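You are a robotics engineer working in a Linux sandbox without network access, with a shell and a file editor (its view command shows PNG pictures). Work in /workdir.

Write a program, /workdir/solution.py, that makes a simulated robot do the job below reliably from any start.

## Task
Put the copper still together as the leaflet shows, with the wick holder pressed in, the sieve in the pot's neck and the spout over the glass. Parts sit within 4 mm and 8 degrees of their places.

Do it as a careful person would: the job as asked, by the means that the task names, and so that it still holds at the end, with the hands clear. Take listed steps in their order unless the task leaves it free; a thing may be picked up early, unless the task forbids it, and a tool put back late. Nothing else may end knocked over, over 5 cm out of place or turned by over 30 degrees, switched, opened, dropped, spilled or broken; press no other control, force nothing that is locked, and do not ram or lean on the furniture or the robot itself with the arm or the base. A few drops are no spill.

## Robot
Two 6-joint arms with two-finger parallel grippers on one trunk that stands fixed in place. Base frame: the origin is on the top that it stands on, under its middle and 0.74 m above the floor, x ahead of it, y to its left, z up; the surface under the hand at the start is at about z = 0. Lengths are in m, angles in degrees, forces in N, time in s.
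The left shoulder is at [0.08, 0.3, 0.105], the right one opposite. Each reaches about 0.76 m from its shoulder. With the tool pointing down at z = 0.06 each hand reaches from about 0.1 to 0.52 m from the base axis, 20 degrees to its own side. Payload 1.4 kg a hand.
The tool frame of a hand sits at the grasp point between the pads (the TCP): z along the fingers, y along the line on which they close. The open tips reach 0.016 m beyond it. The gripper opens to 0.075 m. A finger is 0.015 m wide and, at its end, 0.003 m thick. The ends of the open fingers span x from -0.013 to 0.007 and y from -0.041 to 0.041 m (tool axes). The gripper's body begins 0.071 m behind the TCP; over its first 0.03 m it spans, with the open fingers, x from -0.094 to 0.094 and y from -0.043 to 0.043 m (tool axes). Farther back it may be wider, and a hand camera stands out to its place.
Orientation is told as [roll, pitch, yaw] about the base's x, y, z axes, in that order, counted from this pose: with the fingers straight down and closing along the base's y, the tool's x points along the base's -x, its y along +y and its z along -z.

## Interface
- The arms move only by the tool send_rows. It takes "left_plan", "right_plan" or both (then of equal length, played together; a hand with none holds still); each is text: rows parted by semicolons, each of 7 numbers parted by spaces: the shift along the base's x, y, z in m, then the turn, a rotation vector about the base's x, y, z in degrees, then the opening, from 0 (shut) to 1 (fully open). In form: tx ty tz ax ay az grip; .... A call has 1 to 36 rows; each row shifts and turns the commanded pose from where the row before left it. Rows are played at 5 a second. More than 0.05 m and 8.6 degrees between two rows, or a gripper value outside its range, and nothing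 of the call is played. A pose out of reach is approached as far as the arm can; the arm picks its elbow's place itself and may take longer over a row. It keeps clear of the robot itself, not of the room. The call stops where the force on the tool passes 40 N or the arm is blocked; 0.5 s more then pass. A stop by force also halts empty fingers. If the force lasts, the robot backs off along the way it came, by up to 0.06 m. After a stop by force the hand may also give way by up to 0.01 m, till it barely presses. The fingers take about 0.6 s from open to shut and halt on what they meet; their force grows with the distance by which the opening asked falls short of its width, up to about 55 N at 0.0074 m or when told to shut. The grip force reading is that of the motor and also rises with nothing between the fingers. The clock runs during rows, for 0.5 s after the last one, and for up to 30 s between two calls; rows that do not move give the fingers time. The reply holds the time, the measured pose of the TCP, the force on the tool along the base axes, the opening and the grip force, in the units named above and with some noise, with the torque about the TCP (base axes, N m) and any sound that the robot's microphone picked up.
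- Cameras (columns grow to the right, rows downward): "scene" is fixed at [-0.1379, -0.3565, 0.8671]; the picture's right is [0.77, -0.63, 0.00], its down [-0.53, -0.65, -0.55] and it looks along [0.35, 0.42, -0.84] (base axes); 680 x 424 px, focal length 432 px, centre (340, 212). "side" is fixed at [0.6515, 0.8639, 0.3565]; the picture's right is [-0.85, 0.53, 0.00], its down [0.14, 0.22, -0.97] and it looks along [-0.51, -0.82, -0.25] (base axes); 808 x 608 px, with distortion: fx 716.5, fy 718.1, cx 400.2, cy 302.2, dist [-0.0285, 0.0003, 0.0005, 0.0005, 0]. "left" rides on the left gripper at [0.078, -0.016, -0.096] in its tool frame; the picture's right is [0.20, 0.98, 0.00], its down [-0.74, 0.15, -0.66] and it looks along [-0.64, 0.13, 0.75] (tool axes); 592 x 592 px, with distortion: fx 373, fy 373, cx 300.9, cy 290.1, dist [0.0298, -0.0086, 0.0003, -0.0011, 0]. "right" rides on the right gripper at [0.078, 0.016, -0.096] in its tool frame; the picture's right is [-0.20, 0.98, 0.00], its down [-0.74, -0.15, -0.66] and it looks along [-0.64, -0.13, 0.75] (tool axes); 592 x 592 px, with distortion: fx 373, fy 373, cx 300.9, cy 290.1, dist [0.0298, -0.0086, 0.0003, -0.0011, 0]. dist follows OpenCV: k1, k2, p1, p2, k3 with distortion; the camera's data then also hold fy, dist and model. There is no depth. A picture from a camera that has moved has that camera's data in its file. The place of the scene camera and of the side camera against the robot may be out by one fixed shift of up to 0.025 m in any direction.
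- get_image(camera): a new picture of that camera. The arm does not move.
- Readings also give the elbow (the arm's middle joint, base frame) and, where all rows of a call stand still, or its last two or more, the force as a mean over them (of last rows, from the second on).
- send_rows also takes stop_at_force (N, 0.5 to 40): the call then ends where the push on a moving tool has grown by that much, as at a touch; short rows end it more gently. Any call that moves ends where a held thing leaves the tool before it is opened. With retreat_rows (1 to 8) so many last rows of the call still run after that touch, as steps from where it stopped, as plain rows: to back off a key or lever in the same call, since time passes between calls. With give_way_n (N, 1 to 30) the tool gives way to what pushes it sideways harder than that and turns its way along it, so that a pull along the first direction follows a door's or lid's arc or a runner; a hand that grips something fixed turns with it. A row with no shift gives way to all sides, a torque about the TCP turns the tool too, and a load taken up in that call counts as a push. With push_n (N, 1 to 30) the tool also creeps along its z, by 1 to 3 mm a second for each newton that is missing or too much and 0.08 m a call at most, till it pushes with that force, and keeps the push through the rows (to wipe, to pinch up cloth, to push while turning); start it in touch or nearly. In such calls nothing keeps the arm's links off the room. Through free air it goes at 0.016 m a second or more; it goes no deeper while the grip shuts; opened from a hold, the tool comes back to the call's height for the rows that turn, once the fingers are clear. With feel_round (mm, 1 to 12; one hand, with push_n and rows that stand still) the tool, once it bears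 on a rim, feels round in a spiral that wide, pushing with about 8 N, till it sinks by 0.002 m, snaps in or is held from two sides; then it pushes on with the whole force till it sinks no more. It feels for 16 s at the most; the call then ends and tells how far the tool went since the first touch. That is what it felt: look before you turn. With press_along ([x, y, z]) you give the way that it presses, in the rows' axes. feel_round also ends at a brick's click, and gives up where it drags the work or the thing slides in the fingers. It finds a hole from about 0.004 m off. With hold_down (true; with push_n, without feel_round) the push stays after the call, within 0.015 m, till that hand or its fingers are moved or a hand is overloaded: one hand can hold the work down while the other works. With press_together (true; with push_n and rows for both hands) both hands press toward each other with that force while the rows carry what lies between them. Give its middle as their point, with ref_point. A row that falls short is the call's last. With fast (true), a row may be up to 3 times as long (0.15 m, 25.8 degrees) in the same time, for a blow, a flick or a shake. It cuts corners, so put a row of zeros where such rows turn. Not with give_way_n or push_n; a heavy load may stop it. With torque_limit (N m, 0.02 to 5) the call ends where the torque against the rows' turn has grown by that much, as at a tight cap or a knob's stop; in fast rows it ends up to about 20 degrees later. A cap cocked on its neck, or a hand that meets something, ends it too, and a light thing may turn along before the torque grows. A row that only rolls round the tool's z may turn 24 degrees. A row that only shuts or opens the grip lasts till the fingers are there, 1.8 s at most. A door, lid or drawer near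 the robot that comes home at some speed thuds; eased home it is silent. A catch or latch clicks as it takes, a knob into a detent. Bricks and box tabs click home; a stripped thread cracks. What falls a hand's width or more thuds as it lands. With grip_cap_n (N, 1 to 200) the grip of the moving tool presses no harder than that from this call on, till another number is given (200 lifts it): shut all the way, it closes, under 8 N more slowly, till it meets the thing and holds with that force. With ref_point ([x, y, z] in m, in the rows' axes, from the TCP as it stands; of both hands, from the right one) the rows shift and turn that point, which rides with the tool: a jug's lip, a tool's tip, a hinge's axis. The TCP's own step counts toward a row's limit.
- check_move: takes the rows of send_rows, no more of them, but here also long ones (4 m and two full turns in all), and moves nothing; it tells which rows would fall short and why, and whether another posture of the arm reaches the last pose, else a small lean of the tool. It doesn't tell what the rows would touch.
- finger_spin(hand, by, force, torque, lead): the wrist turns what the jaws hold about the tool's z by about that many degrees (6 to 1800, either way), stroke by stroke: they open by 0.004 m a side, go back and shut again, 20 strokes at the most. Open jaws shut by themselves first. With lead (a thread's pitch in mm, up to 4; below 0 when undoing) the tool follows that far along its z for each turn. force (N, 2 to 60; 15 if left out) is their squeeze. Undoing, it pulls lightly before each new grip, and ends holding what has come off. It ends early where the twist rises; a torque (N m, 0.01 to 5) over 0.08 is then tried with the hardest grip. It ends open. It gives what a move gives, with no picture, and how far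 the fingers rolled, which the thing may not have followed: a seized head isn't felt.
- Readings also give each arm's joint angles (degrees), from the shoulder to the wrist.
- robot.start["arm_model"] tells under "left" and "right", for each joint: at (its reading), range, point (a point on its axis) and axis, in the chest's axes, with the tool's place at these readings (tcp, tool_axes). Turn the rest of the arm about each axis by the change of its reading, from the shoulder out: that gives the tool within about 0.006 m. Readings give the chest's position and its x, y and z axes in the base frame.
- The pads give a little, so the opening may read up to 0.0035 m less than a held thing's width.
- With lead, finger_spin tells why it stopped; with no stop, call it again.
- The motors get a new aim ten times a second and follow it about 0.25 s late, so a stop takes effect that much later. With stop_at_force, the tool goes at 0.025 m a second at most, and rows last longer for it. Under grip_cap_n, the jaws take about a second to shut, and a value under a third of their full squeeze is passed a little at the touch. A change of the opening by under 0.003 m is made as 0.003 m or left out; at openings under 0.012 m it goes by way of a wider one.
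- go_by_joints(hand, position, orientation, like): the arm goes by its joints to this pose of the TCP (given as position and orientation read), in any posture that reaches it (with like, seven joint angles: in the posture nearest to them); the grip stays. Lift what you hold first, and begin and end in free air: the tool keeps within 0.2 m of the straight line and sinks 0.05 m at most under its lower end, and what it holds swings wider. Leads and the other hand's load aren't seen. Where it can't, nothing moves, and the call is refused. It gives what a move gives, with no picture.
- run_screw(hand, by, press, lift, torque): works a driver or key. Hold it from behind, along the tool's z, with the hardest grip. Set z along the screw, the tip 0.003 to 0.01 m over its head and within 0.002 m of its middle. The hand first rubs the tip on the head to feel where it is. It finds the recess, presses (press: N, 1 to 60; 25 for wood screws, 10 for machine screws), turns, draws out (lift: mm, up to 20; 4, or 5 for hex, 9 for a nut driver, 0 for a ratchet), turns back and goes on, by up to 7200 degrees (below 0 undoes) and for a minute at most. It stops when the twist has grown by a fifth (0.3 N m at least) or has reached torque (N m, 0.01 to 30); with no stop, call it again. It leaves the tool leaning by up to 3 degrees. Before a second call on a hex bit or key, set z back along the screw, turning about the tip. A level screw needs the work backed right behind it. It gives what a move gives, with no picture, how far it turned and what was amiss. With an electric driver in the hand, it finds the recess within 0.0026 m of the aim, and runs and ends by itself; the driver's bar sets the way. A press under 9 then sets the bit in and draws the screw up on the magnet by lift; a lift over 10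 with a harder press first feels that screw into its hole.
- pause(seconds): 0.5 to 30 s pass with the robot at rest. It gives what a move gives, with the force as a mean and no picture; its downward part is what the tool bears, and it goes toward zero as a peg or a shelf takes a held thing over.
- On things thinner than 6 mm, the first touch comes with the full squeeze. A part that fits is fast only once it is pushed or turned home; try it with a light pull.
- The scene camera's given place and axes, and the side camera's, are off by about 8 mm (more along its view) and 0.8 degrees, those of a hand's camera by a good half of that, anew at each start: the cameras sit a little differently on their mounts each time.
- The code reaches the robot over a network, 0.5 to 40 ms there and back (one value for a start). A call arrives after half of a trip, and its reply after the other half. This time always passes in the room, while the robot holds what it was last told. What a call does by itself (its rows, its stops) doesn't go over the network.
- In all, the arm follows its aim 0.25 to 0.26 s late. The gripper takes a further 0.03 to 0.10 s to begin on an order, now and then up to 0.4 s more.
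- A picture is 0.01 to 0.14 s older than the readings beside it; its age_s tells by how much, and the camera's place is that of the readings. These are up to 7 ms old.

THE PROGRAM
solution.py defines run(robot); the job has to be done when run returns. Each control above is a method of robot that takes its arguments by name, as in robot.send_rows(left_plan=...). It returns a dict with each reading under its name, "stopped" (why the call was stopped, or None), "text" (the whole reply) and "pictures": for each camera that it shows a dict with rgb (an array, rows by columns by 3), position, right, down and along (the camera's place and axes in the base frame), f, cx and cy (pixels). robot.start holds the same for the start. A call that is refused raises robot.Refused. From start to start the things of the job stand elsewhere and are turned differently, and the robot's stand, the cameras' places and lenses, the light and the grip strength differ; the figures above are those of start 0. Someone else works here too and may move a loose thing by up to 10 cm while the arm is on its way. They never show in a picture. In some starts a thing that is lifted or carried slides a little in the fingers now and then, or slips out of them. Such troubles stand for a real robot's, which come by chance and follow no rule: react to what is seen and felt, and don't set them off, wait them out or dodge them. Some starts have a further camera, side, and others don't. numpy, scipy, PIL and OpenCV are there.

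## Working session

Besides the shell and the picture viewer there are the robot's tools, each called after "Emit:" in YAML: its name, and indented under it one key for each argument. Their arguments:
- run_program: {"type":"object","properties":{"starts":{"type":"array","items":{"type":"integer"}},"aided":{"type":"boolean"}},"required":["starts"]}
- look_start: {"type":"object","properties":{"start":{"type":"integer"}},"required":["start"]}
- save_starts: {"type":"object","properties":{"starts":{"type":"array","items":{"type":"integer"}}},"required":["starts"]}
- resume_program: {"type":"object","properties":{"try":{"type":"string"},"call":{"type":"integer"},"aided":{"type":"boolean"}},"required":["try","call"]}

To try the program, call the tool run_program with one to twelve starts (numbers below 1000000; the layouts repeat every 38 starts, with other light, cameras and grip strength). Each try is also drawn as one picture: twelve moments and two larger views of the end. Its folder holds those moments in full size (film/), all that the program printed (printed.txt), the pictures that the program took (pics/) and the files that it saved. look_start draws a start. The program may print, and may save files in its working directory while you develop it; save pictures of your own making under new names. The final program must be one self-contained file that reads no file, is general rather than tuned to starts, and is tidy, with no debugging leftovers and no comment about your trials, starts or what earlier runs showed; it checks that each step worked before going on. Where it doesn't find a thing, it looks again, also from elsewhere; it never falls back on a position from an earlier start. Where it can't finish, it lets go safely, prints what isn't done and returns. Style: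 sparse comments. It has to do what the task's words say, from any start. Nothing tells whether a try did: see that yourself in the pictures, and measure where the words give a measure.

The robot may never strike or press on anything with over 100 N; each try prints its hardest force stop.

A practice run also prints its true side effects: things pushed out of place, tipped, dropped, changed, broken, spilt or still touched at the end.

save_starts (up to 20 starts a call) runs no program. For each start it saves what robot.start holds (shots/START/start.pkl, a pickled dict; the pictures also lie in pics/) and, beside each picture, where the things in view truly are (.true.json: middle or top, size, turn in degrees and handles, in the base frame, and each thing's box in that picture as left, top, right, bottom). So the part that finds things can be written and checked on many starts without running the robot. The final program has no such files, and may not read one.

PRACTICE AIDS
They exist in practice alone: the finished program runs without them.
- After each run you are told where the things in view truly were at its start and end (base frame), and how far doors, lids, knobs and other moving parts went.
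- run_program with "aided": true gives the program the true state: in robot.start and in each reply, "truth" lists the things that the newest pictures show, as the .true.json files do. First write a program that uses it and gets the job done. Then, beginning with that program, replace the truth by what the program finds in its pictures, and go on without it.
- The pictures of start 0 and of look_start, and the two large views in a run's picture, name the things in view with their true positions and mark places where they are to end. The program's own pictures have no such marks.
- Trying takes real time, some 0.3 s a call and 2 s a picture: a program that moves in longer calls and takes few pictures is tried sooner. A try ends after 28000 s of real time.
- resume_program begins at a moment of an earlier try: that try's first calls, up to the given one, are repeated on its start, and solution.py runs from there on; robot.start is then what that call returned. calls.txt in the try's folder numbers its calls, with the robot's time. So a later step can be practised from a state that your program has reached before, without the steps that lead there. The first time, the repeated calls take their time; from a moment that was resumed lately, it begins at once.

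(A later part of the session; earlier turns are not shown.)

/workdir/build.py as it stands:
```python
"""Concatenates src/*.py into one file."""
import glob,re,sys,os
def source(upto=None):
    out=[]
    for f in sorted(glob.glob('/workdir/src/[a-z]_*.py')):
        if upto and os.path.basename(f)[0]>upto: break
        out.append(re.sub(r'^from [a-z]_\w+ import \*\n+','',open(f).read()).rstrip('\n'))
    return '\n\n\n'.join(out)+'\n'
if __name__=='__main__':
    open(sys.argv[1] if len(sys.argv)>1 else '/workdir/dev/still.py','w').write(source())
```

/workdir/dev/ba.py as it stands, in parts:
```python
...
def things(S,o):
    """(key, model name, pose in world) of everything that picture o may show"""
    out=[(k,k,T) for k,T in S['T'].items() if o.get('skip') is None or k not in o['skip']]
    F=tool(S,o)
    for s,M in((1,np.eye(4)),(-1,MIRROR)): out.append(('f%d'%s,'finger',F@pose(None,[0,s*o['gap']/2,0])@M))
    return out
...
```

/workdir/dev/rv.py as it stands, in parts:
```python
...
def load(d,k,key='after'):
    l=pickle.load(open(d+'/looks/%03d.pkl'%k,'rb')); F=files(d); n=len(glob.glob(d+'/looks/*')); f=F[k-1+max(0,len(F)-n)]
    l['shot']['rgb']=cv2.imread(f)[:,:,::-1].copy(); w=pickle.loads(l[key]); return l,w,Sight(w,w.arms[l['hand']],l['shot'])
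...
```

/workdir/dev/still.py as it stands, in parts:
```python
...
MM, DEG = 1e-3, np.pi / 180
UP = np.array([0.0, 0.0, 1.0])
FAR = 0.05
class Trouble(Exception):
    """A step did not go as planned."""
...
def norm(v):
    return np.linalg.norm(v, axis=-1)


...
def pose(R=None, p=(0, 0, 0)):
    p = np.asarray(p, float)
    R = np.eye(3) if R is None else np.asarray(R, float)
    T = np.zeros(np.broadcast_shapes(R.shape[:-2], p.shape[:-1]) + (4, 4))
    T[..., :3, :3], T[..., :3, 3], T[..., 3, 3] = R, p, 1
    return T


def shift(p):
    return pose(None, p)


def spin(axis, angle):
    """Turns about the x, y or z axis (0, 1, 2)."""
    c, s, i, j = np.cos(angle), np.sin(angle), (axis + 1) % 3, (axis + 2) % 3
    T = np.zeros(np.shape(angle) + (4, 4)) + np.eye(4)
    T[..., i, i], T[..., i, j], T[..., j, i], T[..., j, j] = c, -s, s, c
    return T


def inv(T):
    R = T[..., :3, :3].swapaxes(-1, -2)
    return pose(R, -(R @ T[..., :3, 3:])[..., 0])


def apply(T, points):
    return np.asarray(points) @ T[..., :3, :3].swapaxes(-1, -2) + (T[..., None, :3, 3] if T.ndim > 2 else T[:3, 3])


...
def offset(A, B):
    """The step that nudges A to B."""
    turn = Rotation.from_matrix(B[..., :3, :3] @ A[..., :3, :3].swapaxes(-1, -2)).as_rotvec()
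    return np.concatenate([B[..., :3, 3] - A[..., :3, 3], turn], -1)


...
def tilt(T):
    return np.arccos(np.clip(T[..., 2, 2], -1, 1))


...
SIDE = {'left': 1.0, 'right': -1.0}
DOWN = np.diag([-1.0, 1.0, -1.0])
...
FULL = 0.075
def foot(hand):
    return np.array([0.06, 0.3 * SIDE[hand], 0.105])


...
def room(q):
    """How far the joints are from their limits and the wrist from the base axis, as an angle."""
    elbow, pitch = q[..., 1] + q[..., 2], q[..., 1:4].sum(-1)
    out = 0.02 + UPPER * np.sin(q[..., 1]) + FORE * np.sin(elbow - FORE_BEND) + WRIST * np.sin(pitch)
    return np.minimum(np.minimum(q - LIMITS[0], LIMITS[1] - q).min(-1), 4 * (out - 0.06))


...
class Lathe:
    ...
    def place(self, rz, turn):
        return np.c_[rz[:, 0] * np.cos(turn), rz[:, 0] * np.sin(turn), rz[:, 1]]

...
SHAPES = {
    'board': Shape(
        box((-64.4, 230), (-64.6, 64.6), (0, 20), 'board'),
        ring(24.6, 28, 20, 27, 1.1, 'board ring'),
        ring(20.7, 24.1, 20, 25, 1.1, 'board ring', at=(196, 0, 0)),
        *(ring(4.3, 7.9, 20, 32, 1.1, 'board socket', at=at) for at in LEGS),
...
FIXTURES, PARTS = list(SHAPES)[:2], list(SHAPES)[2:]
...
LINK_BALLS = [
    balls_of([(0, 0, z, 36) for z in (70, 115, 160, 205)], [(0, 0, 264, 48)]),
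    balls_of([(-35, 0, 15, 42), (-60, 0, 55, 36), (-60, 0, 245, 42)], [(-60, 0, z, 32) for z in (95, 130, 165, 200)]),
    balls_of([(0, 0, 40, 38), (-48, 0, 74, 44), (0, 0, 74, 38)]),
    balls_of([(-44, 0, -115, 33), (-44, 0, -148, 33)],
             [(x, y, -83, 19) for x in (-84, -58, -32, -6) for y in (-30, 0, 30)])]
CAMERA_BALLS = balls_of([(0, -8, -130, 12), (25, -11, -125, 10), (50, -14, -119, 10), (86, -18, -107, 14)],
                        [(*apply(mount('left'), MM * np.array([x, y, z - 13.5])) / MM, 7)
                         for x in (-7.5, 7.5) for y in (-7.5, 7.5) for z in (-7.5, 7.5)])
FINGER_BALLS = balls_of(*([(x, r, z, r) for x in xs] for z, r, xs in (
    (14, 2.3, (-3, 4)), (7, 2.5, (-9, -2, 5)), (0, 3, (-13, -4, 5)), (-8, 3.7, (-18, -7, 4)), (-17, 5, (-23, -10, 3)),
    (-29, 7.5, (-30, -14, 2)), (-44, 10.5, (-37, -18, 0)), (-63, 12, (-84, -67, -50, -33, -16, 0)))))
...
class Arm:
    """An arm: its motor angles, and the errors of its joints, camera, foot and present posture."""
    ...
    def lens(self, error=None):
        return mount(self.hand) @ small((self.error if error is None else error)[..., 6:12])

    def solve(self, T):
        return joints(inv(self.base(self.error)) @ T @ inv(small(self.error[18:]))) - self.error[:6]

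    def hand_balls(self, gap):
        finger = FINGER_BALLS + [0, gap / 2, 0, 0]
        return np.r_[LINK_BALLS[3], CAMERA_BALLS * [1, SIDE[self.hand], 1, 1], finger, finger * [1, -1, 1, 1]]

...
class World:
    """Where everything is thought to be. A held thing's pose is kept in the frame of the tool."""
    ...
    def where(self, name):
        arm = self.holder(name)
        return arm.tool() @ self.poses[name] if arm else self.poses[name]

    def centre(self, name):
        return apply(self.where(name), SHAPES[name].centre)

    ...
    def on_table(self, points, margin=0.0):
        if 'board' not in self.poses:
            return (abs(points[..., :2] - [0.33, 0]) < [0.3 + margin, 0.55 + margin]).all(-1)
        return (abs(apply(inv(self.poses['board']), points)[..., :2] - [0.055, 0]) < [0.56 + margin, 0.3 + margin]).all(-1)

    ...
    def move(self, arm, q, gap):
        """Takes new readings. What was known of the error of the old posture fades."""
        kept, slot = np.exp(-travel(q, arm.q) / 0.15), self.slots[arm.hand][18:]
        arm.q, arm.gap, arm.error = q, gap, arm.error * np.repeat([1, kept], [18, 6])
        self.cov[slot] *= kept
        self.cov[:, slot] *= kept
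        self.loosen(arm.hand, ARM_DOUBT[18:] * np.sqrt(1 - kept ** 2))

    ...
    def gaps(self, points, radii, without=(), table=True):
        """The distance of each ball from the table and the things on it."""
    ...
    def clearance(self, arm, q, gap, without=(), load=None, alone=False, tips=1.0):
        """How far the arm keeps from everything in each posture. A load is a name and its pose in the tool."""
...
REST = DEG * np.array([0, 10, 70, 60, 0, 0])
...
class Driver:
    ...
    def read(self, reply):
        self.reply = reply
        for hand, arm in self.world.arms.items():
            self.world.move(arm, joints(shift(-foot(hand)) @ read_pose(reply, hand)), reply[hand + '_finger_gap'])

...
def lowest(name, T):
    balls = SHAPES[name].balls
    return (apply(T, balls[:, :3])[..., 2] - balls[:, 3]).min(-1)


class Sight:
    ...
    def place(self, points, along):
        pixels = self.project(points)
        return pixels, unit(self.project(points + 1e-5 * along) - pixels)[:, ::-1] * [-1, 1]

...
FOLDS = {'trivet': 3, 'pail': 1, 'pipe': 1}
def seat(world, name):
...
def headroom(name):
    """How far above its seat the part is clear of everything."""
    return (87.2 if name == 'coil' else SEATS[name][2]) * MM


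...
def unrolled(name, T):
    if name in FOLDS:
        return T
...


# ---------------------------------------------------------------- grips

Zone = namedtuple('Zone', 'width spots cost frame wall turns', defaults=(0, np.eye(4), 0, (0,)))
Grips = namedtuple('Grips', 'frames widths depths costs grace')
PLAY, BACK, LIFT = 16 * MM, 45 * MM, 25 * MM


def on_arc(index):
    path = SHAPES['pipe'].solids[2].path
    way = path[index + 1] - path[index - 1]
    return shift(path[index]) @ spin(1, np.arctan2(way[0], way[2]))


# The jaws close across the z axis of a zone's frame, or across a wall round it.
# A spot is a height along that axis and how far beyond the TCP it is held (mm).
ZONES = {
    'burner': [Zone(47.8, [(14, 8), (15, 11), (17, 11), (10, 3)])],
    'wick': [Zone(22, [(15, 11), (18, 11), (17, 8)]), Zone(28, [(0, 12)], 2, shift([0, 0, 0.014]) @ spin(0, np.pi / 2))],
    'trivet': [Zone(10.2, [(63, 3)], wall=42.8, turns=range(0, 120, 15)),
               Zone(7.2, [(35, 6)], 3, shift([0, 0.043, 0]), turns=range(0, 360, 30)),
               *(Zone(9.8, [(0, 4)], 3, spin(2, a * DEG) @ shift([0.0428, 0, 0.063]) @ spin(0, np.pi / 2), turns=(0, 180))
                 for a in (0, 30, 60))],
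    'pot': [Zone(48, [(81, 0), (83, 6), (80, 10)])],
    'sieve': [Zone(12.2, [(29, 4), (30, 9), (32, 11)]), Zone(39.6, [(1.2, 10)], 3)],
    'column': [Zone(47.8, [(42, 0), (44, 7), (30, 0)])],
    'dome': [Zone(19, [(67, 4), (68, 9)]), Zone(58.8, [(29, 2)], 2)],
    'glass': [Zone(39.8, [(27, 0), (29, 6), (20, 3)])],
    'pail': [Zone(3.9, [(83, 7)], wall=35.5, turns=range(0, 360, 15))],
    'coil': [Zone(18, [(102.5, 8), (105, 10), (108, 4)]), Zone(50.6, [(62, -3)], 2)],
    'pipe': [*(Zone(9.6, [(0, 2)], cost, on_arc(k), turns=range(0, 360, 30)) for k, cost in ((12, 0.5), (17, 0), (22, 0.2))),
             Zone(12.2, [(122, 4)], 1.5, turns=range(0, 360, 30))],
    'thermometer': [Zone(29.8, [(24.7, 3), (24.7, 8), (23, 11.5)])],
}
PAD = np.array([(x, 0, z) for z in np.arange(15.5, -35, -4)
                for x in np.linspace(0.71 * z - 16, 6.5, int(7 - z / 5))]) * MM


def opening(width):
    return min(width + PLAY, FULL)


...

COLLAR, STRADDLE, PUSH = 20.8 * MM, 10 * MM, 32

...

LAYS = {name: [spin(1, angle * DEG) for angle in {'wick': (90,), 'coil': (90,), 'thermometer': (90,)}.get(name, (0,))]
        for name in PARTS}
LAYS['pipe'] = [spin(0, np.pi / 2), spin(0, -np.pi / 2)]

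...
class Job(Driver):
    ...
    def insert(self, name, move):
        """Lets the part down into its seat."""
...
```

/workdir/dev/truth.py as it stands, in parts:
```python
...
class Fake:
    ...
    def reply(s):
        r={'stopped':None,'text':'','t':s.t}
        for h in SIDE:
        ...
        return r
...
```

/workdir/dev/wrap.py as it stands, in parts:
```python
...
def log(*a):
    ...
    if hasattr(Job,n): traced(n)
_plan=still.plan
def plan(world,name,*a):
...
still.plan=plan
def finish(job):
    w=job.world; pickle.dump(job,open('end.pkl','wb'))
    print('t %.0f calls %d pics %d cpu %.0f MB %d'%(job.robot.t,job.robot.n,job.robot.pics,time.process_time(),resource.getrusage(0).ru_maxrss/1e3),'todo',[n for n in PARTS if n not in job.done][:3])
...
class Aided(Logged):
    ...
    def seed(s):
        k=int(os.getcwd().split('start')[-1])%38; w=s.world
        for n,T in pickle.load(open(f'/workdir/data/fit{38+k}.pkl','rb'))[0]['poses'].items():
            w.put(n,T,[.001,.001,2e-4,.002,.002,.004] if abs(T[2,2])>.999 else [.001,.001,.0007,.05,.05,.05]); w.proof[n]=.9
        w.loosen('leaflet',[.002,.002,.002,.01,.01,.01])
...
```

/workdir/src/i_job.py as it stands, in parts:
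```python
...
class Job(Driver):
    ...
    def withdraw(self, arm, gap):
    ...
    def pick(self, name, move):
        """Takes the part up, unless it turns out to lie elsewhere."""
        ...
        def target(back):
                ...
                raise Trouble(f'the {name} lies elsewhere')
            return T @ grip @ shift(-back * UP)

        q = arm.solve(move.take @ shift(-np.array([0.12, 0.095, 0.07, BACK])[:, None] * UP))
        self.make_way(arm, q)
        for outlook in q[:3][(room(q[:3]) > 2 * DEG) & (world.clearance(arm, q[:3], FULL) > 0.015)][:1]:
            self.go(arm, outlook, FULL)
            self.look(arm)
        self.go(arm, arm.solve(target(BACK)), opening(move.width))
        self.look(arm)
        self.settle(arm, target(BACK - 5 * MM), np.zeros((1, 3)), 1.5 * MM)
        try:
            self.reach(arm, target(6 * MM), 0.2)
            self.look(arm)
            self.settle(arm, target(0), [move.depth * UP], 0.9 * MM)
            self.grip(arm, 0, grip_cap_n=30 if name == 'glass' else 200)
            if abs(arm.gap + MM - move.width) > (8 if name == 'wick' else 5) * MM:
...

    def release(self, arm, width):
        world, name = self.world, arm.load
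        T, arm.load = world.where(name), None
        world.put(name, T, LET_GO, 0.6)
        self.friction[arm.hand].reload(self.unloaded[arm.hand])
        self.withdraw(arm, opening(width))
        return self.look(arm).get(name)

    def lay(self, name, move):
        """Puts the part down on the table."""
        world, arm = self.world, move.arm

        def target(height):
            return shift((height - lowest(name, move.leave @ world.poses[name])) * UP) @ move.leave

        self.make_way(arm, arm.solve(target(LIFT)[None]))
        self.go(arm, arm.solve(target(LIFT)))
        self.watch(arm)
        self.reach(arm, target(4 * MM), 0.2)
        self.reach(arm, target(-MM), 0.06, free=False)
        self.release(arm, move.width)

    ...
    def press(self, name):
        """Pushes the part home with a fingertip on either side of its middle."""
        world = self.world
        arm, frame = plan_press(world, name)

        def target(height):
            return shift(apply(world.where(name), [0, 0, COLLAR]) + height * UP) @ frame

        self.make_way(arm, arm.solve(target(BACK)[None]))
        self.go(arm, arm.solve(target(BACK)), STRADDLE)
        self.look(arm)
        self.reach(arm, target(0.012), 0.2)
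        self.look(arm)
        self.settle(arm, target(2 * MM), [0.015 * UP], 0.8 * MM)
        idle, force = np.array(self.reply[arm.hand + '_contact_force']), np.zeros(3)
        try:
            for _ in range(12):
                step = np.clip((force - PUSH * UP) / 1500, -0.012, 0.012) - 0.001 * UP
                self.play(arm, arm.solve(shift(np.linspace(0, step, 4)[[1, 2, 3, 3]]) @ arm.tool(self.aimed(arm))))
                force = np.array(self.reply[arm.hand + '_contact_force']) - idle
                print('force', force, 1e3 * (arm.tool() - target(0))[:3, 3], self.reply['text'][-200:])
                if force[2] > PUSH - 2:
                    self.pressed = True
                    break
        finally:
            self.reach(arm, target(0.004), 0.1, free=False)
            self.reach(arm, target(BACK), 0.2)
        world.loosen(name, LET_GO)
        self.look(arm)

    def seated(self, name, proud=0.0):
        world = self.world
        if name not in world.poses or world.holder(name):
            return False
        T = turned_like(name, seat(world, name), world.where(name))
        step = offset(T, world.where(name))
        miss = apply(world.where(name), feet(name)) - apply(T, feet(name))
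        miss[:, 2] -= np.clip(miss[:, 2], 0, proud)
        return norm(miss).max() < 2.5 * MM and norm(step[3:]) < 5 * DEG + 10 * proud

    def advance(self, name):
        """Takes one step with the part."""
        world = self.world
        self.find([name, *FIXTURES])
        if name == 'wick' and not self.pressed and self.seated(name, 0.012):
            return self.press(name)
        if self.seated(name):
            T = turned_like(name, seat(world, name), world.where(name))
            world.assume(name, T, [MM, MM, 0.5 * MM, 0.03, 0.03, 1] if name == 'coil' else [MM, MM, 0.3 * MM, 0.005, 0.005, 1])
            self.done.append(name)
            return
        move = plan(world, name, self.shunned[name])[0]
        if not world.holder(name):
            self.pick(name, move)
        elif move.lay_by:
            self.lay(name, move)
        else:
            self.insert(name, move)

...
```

```bash
cd /workdir; python3 - <<'E'
p='src/h_plan.py'; s=open(p).read()
a=s.index("# ---------------------------------------------------------------- grips"); b=s.index("COLLAR, STRADDLE, PUSH")
new='''# ---------------------------------------------------------------- grips

Zone = namedtuple('Zone', 'width spots cost frame wall turns', defaults=(0, np.eye(4), 0, (0,)))
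Grips = namedtuple('Grips', 'frames widths depths costs grace')
BACK, LIFT = 45 * MM, 25 * MM


def on_arc(index):
    path = SHAPES['pipe'].solids[2].path
    way = path[index + 1] - path[index - 1]
    return shift(path[index]) @ spin(1, np.arctan2(way[0], way[2]))


def askew(name):
    """Zones in which the jaws take a small turned part by two opposite corners."""
    rz = SHAPES[name].solids[0].rz
    rz = np.r_[rz, rz * [-1, 1]]
    for angle in DEG * np.arange(15, 91, 15):
        along = rz @ [np.cos(angle), np.sin(angle)]
        a, b = rz[along > along.max() - 1e-6].mean(0), rz[along < along.min() + 1e-6].mean(0)
        if np.ptp(along) > 0.88 * norm(a - b):
            yield Zone(np.ptp(along) / MM, [(0, 11.5)], 3, shift([0, *(a + b) / 2]) @ spin(0, angle))


# The jaws close across the z axis of a zone's frame, or across a wall round it.
# A spot is a height along that axis and how far beyond the TCP it is held (mm).
ZONES = {
    'burner': [Zone(47.8, [(14, 8), (15, 11), (17, 11), (10, 3)])],
    'wick': [Zone(22, [(15, 11), (18, 11), (17, 8)]), *askew('wick')],
    'trivet': [Zone(10.2, [(63, 3)], wall=42.8, turns=range(0, 120, 15)),
               Zone(7.2, [(35, 6)], 3, shift([0, 0.043, 0]), turns=range(0, 360, 30)),
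               *(Zone(9.8, [(0, 4)], 3, spin(2, a * DEG) @ shift([0.0428, 0, 0.063]) @ spin(0, np.pi / 2), turns=(0, 180))
                 for a in (0, 30, 60))],
    'pot': [Zone(48, [(81, 0), (83, 6), (80, 10)])],
    'sieve': [Zone(12.2, [(29, 4), (30, 9), (32, 11)]), Zone(39.6, [(1.2, 10)], 3)],
    'column': [Zone(47.8, [(42, 0), (44, 7), (30, 0)])],
    'dome': [Zone(19, [(67, 4), (68, 9)]), Zone(58.8, [(29, 2)], 2)],
    'glass': [Zone(39.8, [(27, 0), (29, 6), (20, 3)])],
    'pail': [Zone(3.9, [(83, 7)], wall=35.5, turns=range(0, 360, 15)), Zone(71, [(62, 5)], 1, turns=range(0, 360, 15))],
    'coil': [Zone(18, [(102.5, 8), (105, 10), (108, 4)]), Zone(50.6, [(62, -3), (62, 6)], 2), Zone(10, [(22, 8)], 4)],
    'pipe': [*(Zone(9.6, [(0, depth)], cost, on_arc(k), turns=range(0, 360, 30))
               for k, cost in ((12, 0.5), (17, 0), (22, 0.2)) for depth in (2, 12.5)),
             Zone(12.2, [(122, 4)], 1.5, turns=range(0, 360, 30))],
    'thermometer': [Zone(29.8, [(24.7, 3), (24.7, 8), (23, 11.5)]), *askew('thermometer')],
}
PAD = np.array([(x, 0, z) for z in np.arange(15.5, -35, -4)
                for x in np.linspace(0.71 * z - 16, 6.5, int(7 - z / 5))]) * MM


@cache
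def grips(name):
    """The tool's poses in the part's frame at which the hand fits round it."""
    shape, arm, found = SHAPES[name], Arm('left'), []
    rolls = spin(2, np.arange(6) * np.pi / 3 if name == 'coil' else np.zeros(1))

    def distance(frames, points):
        points = apply(frames, points)
        return np.min([shape.distance(apply(T, points.reshape(-1, 3))) for T in rolls], 0).reshape(points.shape[:2])

    for zone in ZONES[name]:
        leans = np.arange(-180, 180, 15 if name == 'pipe' or zone.cost > 2 else 7.5)
        height, depth, side, turn, lean = np.array([(*spot, side, turn, lean) for spot in zone.spots for turn in zone.turns
                                                    for side in {zone.wall, -zone.wall} for lean in leans]).T
        frames = (zone.frame @ spin(2, turn * DEG) @ shift(np.c_[0 * side, side, height] * MM) @ spin(1, lean * DEG)
                  @ pose(DOWN) @ shift(np.c_[4 * (side != 0), 0 * side, -depth] * MM))
        width = zone.width * MM
        gap = min(width + (22 if zone.wall else 16) * MM, FULL)
        balls, pads = arm.hand_balls(gap), PAD + [0, width / 2 + (3.5 if zone.wall else 0.8) * MM, 0]
        ok, least = np.ones(len(frames), bool), np.where(balls[:, 3] < 11 * MM, min(4 * MM, (gap - width) / 3), 8 * MM)
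        for back in (0, 0.012, 0.025):
            ok[ok] = (distance(frames[ok] @ shift(-back * UP), balls[:, :3]) - balls[:, 3] > least).all(1)
        ok[ok] = distance(frames[ok], np.r_[pads, pads * [1, -1, 1]]).min(1) > 0
        v = apply(inv(frames @ arm.lens()), [[0, 0, 0]])[:, 0]
        unseen = np.clip(abs(v[:, 1] / np.maximum(v[:, 2], MM) + 0.2) - 0.4, 0, 0.6)
        cost = zone.cost + 0.5 * (depth / 11) ** 2 + unseen + (lean / (30 if zone.wall else 150)) ** 2
        found.append([frames[ok], np.full(ok.sum(), width), depth[ok] * MM, cost[ok], np.zeros(ok.sum())])
    return Grips(*map(np.concatenate, zip(*found)))


# ---------------------------------------------------------------- plans

Move = namedtuple('Move', 'name arm width gap depth take leave lay_by')
Care = namedtuple('Care', 'play clearance room')
EASY, TIGHT = Care(14 * MM, 4 * MM, 3 * DEG), Care(8 * MM, 2 * MM, 2 * DEG)
LAYS = {name: [spin(1, angle * DEG) for angle in {'wick': (0, 90), 'coil': (90,), 'thermometer': (57, 90)}.get(name, (0,))]
        for name in PARTS}
LAYS['pipe'] = [spin(0, np.pi / 2), spin(0, -np.pi / 2)]
UNDERSIDE = np.r_[LINK_BALLS[3], CAMERA_BALLS, FINGER_BALLS[[0, 1, -6]]]


def opening(width, care):
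    return min(max(width, 10 * MM) + care.play, FULL)


def stations(arm, tools, lift):
    """The postures at the part, drawn back from it, and raised."""
    return arm.solve(np.array([tools, tools @ shift(-BACK * UP), shift(lift * UP) @ tools]))


class Place:
    """A pose of a part, and what it costs each arm to hold it there with each grip and turn."""

    def __init__(self, world, name, T, lift, choice, care, without=()):
        self.world, self.lift, self.choice, self.care, self.without = world, lift, choice, care, [name, *without]
        count = FOLDS.get(name, 24 if abs(T[2, 2]) > 0.99 else 48)
        self.turned, self.centre = T @ spin(2, np.arange(count) * 2 * np.pi / count), apply(T, SHAPES[name].centre)
        self.cost, self.checked = np.full((2, len(choice.frames), count), np.inf, np.float32), [False, False]
        rows = np.einsum('tj,gjk->gtk', self.turned[:, 2], choice.frames)
        low = rows[..., :3] @ UNDERSIDE[:, :3].T + rows[..., 3:] - UNDERSIDE[:, 3]
        low[..., -3:] -= abs(rows[..., 1:2]) * choice.widths[:, None, None] / 2
        grip, turn = np.nonzero(low.min(-1) > -3 * MM * choice.grace[:, None])
        tools = self.turned[turn] @ choice.frames[grip]
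        for k, arm in enumerate(world.arms.values()):
            reach = norm(tools[:, :2, 3] - foot(arm.hand)[:2])
            near = np.flatnonzero(reach < 0.76)
            near = near[room(arm.solve(tools[near])) > 0]
            spare = room(stations(arm, tools[near], lift)).min(0)
            cost = 2 * np.maximum(1 - spare / (15 * DEG), 0) ** 2 + (reach[near] / 0.5) ** 2
            self.cost[k, grip[near], turn[near]] = np.where(spare > care.room * (1 - choice.grace[grip[near]]), cost, np.inf)
        self.best = self.cost.min(2)
        points = apply(shift(LIFT / 2 * UP) @ T, SHAPES[name].balls[:, :3])
        if (world.gaps(points, SHAPES[name].balls[:, 3], [*self.without, *FIXTURES, *earlier(name)]) < -MM).any():
            self.best, self.checked = self.best + np.inf, [True, True]

    def check(self, k):
        """Adds the cost of coming close to other things."""
        arm = list(self.world.arms.values())[k]
        for width in np.unique(self.choice.widths):
            grip, turn = np.nonzero(np.isfinite(self.cost[k]) & (self.choice.widths == width)[:, None])
            at, back, raised = stations(arm, self.turned[turn] @ self.choice.frames[grip], self.lift)
            spare, least = np.full(len(at), FAR), self.care.clearance - 6 * MM * self.choice.grace[grip]
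            for q in (at, back, (at + back) / 2, raised):
                for some in np.array_split(np.flatnonzero(spare > least), len(at) // 300 + 1):
                    if len(some):
                        spare[some] = np.minimum(spare[some], self.world.clearance(
                            arm, q[some], opening(width, self.care), self.without, alone=True, tips=2.5))
            self.cost[k, grip, turn] += np.where(spare > least, 3 * np.maximum(1 - spare / 0.022, 0) ** 2, np.inf)
        self.best, self.checked[k] = self.cost.min(2), True

    def tool(self, k, grip):
        return self.turned[self.cost[k, grip].argmin()] @ self.choice.frames[grip]


def earlier(name):
    return PARTS[:PARTS.index(name)]


def lay_bys(world, name, count, avoid):
    """Poses on free parts of the table, clear of some points, in which the part can be put down."""
    grid = apply(world.where('board'), np.mgrid[-0.48:0.6:0.015, -0.27:0.33:0.015, 0.005:0.006].reshape(3, -1).T)
    taken = np.min([world.gaps(grid + z * UP, 0, [name], table=False) for z in (0, 0.025, 0.055)], 0) < 8 * MM
    taken |= ~world.on_table(grid, -0.03)
    cells, shape = grid[~taken, :2], SHAPES[name]
    free = cKDTree(grid[taken, :2]).query(cells)[0]
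    reach = np.sort([norm(cells - foot(hand)[:2]) for hand in SIDE], 0)
    worth = 10 * np.minimum(free, 0.11) - 4 * abs(reach[0] - 0.35) - 3 * np.maximum(reach[1] - 0.45, 0)
    size = max(norm(apply(R, shape.balls[:, :3] - shape.centre)[:, :2]).max() for R in LAYS[name])
    worth[(free < size + 0.01) | (reach[0] < 0.17)] = -np.inf
    for point in avoid:
        worth[norm(cells - point[:2]) < size + 0.13] = -np.inf
    found = []
    for _ in range(count):
        if worth.max() == -np.inf:
            break
        cell = cells[worth.argmax()]
        worth[norm(cells - cell) < 0.28 / np.sqrt(count)] = -np.inf
        for R in LAYS[name]:
            for yaw in np.arange(0, 360 / FOLDS.get(name, 1), 30 if name in FOLDS or abs(R[2, 2]) < 0.999 else 360):
                T = spin(2, yaw * DEG) @ R
                found.append(shift([*cell - apply(T, shape.centre)[:2], -lowest(name, T)]) @ T)
    return found


def cheapest(places, goals, in_hand, price):
    """The cheapest moves to one of the first places, each as (from, arm, grip, to), and their cost."""
    costs, legs, source, best = np.array([place.best for place in places]), [], None, ([], np.inf)
    for _ in range(4):
        down = (in_hand + costs).reshape(len(places), -1)
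        legs.append((down.argmin(1), source))
        if down[:goals].min() < best[1]:
            moves, to = [], down[:goals].min(1).argmin()
            for how, origin in legs[::-1]:
                k, grip = divmod(how[to], costs.shape[2])
                moves.insert(0, (None if origin is None else origin[k, grip], k, grip, to))
                to = moves[0][0]
            best = moves, down[:goals].min()
        up = down.min(1)[:, None, None] + costs + price
        up[:goals] = np.inf
        source, in_hand = up.argmin(0), up.min(0)
    return best


def plan(world, name, care, shunned=(), without=(), avoid=()):
    """The first move on the part's way to its seat, or else to a place clear of the points to avoid, and the whole cost."""
    arms, holder, choice = list(world.arms.values()), world.holder(name), grips(name)
    price, start, found = choice.costs + 4, None, (None, np.inf)
    for tried in shunned:
        price = price + 4 * (norm(offset(choice.frames, tried)[:, 3:]) < 20 * DEG)
    if holder:
        choice = Grips(*(np.r_[a, [b]] for a, b in zip(choice, (inv(world.poses[name]), holder.gap + MM, 0, 0, 1))))
        price = np.r_[price, np.inf]
    else:
        start = Place(world, name, unrolled(name, world.where(name)), LIFT, choice, care, without)
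        for k in (0, 1):
            start.checked[k] or start.check(k)
        if start.best.min() == np.inf:
            return found
    in_hand = np.full((2, len(price)), np.inf) if holder else start.best + price
    if holder:
        in_hand[arms.index(holder), -1] = 6
    places = [] if len(avoid) else [Place(world, name, seat(world, name), headroom(name) + 0.015, choice, care, without)]
    for count, enough in ((0, 12), (6, 19), (24, np.inf)):
        places += [Place(world, name, T, LIFT, choice, care, without) for T in lay_bys(world, name, count, avoid)]
        while places:
            moves, cost = cheapest(places, len(places) if len(avoid) else 1, in_hand, price)
            open_points = [(places[j], k) for i, k, _, to in moves for j in (i, to) if j is not None and not places[j].checked[k]]
            if moves and not open_points:
                _, k, grip, to = moves[0]
                found = Move(name, arms[k], choice.widths[grip], opening(choice.widths[grip], care), choice.depths[grip],
                             start and start.tool(k, grip), places[to].tool(k, grip), to > 0 or len(avoid) > 0), cost
            if not open_points:
                break
            open_points[0][0].check(open_points[0][1])
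        if found[1] < enough:
            break
    return found


def next_move(world, name, shunned):
    """The next move for the sake of this part: with it, or with another that is in the way."""
    points = np.array([world.centre(name), seat(world, name)[:3, 3]])

    def attempt(part, without=()):
        for care in (EASY, TIGHT):
            if move := plan(world, part, care, shunned[part], without, () if part == name else points)[0]:
                return move

    loads = [arm.load for arm in world.arms.values() if arm.load]
    if move := attempt(loads[0] if loads else name):
        return move
    loose = [part for part in PARTS[PARTS.index(name) + 1:] if part in world.poses and not loads]
    nearness = {part: norm(apply(world.where(part), SHAPES[part].balls[:, :3])[:, None, :2] - points[:, :2]).min() for part in loose}
    loose = [part for part in sorted(loose, key=nearness.get) if nearness[part] < 0.16]
    for count in range(1, len(loose) + 1):
        if attempt(name, loose[:count]):
            for part in loose[count - 1::-1]:
                if move := attempt(part):
                    return move
    raise Trouble(f'no way to bring the {name} to its place')


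'''
s=s[:a]+new+s[b:]
s=s[:s.index("\n\nLAYS = {name: [spin(1, angle * DEG) for angle in {'wick': (90,)")]
open(p,'w').write(s)
E
python3 build.py; cd dev; cat > tplan.py <<'E'
import os,sys; os.environ.setdefault('OPENBLAS_NUM_THREADS','1')
from truth import *
import pickle,time,still
def world_of(k):
    w=World(); w.poses=dict(pickle.load(open('/workdir/data/poses.pkl','rb'))[k%38])
    for a in w.arms.values(): a.q=REST
    return w
def simulate(w,names,out):
    for n in PARTS:
        if n in names:
            tag=n[:4]+':'; t=time.time()
            try:
                for it in range(7):
                    m=next_move(w,n,{p:[] for p in PARTS}); T=w.where(m.name); G=inv(T)@m.take
                    tag+=('' if m.name==n else '['+m.name[:4]+']')+m.arm.hand[0]+'%.0f'%(m.width*1e3)+('!' if m.gap<min(FULL,max(m.width,.01)+.012) else '')
                    w.poses[m.name]=m.leave@inv(G)
                    if not m.lay_by: break
                    tag+='>'
            except Trouble as e: tag+='FAIL'
            if any(c in tag for c in'>F!'): out.append(tag+'(%.0fs)'%(time.time()-t))
        w.poses[n]=seat(w,n)
if __name__=='__main__':
  for a in sys.argv[1:]:
    k,_,names=a.partition(','); w=world_of(int(k)); out=[]; simulate(w,[p for p in PARTS if p.startswith(names)],out)
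    print(int(k)%38,' '.join(out),flush=True)
E
python3 - <<'E'
import pickle
pickle.dump({k-38:pickle.load(open(f'/workdir/data/fit{k}.pkl','rb'))[0]['poses'] for k in range(38,76)},open('/workdir/data/poses.pkl','wb'))
from still import *
print({n:len(grips(n).frames) for n in PARTS},[ (round(z.width,1)) for z in ZONES['wick']+ZONES['thermometer']])
E
timeout 500 python3 tplan.py 2 4,wi 7 10,wi 17,wi 20,wi 21,wi 26 28,wi 29 0,pai 5,pai 8,pai 9,pai 34,pai 12,th 14,th 18,th 31,th 35,th
```

```text
{'burner': 192, 'wick': 288, 'trivet': 279, 'pot': 57, 'sieve': 116, 'column': 144, 'dome': 83, 'glass': 144, 'pail': 701, 'coil': 89, 'pipe': 654, 'thermometer': 288} [22, np.float64(24.3), np.float64(25.1), np.float64(26.4), np.float64(28.6), np.float64(29.4), np.float64(28.1), 29.8, np.float64(31.7), np.float64(31.5), np.float64(33.4), np.float64(34.8), np.float64(33.7), np.float64(30.4)]
2 wick:r22>r22>l22(25s) pot:l48>r48(0s) siev:l12!>r12!(1s) colu:l48>r48(1s) dome:l19>r19(1s) coil:r51>r18(1s) ther:r30>r30(4s)
4 wick:r22>l22(4s)
7 wick:r26>l22(6s) ther:FAIL(9s)
10 wick:l22!>l22(5s)
17 wick:[pipe]r10>r22>l22(9s)
20 wick:[coil]r18>r22>l22(12s)
21 wick:l29!>l22(39s)
26 wick:r25>l22(7s) pail:r4>r4(0s)
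28 wick:[pail]r4>r29>l22(10s)
29 wick:r29>r22(5s) coil:r51>r18(1s)
0 
5 pail:r4>r4(0s)
8 pail:r4>r4(0s)
9 pail:r4>r4(0s)
34 pail:[pipe]r10>r71(1s)
12 ther:r30>r30(4s)
14 
18 ther:r30>l30(3s)
31 
35 ther:FAIL(8s)
```

```bash
cd /workdir; python3 - <<'E'
p='src/h_plan.py'; s=open(p).read()
s=s.replace("[(24.7, 3), (24.7, 8), (23, 11.5)]","[(24.7, 3), (24.7, 8), (23, 11.5), (21, 12)]").replace("'thermometer': (57, 90)}","'thermometer': (57, 90, 100)}")
open(p,'w').write(s)
p='src/i_job.py'; s=open(p).read()
s=s.replace("opening(move.width)","move.gap").replace("def release(self, arm, width):","def release(self, arm, gap):").replace("self.withdraw(arm, opening(width))","self.withdraw(arm, gap)").replace("self.release(arm, move.width)","self.release(arm, move.gap)")
s=s.replace("""        move = plan(world, name, self.shunned[name])[0]
        if not world.holder(name):
            self.pick(name, move)
        elif move.lay_by:
            self.lay(name, move)
""","""        move = next_move(world, name, self.shunned)
        if not move.arm.load:
            self.pick(move.name, move)
        elif move.lay_by:
            self.lay(move.name, move)
""")
s=s.replace("                print('force', force, 1e3 * (arm.tool() - target(0))[:3, 3], self.reply['text'][-200:])\n","")
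s=s.replace("return norm(miss).max() < 2.5 * MM","return norm(miss).max() < 3 * MM")
open(p,'w').write(s)
p='dev/wrap.py'; s=open(p).read()
a=s.index("_plan=still.plan"); b=s.index("def finish")
s=s[:a]+'''_plan=still.next_move
def plan(world,name,*a):
    t=time.process_time(); m=_plan(world,name,*a)
    log('  plan',m.name,m.arm.hand,'w %.0f gap %.0f d %.0f'%(m.width*1e3,m.gap*1e3,m.depth*1e3),'lay' if m.lay_by else 'seat','lean',None if m.take is None else round(180-tilt(m.take)/DEG),round(180-tilt(m.leave)/DEG),'%.1fs'%(time.process_time()-t)); return m
still.next_move=plan
'''+s[b:]
s=s.replace("pickle.load(open(f'/workdir/data/fit{38+k}.pkl','rb'))[0]['poses'].items()","pickle.load(open('/workdir/data/poses.pkl','rb'))[k].items()")
open(p,'w').write(s)
E
python3 build.py; cd dev; timeout 550 python3 tplan.py 7,th 35,th 17 34 20 28; cat ../tmp/t3.log | tail -2
```

```text
7 ther:l30>l30(8s)
35 ther:r30>r30(6s)
17 wick:[pipe]r10>r22>l22(10s)
34 wick:r22>r22(5s) pail:[pipe]r10>r71(1s)
20 wick:[coil]r18>r22>l22(12s) ther:r30>l30(6s)
28 wick:[pail]r4>r29>l22(11s)
1500 0.07 0.9452
2000 0.10 0.9387
```

```bash
free -m | head -2
```

```text
               total        used        free      shared  buff/cache   available
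Mem:            3984        2441        1248          13         526        1543
```

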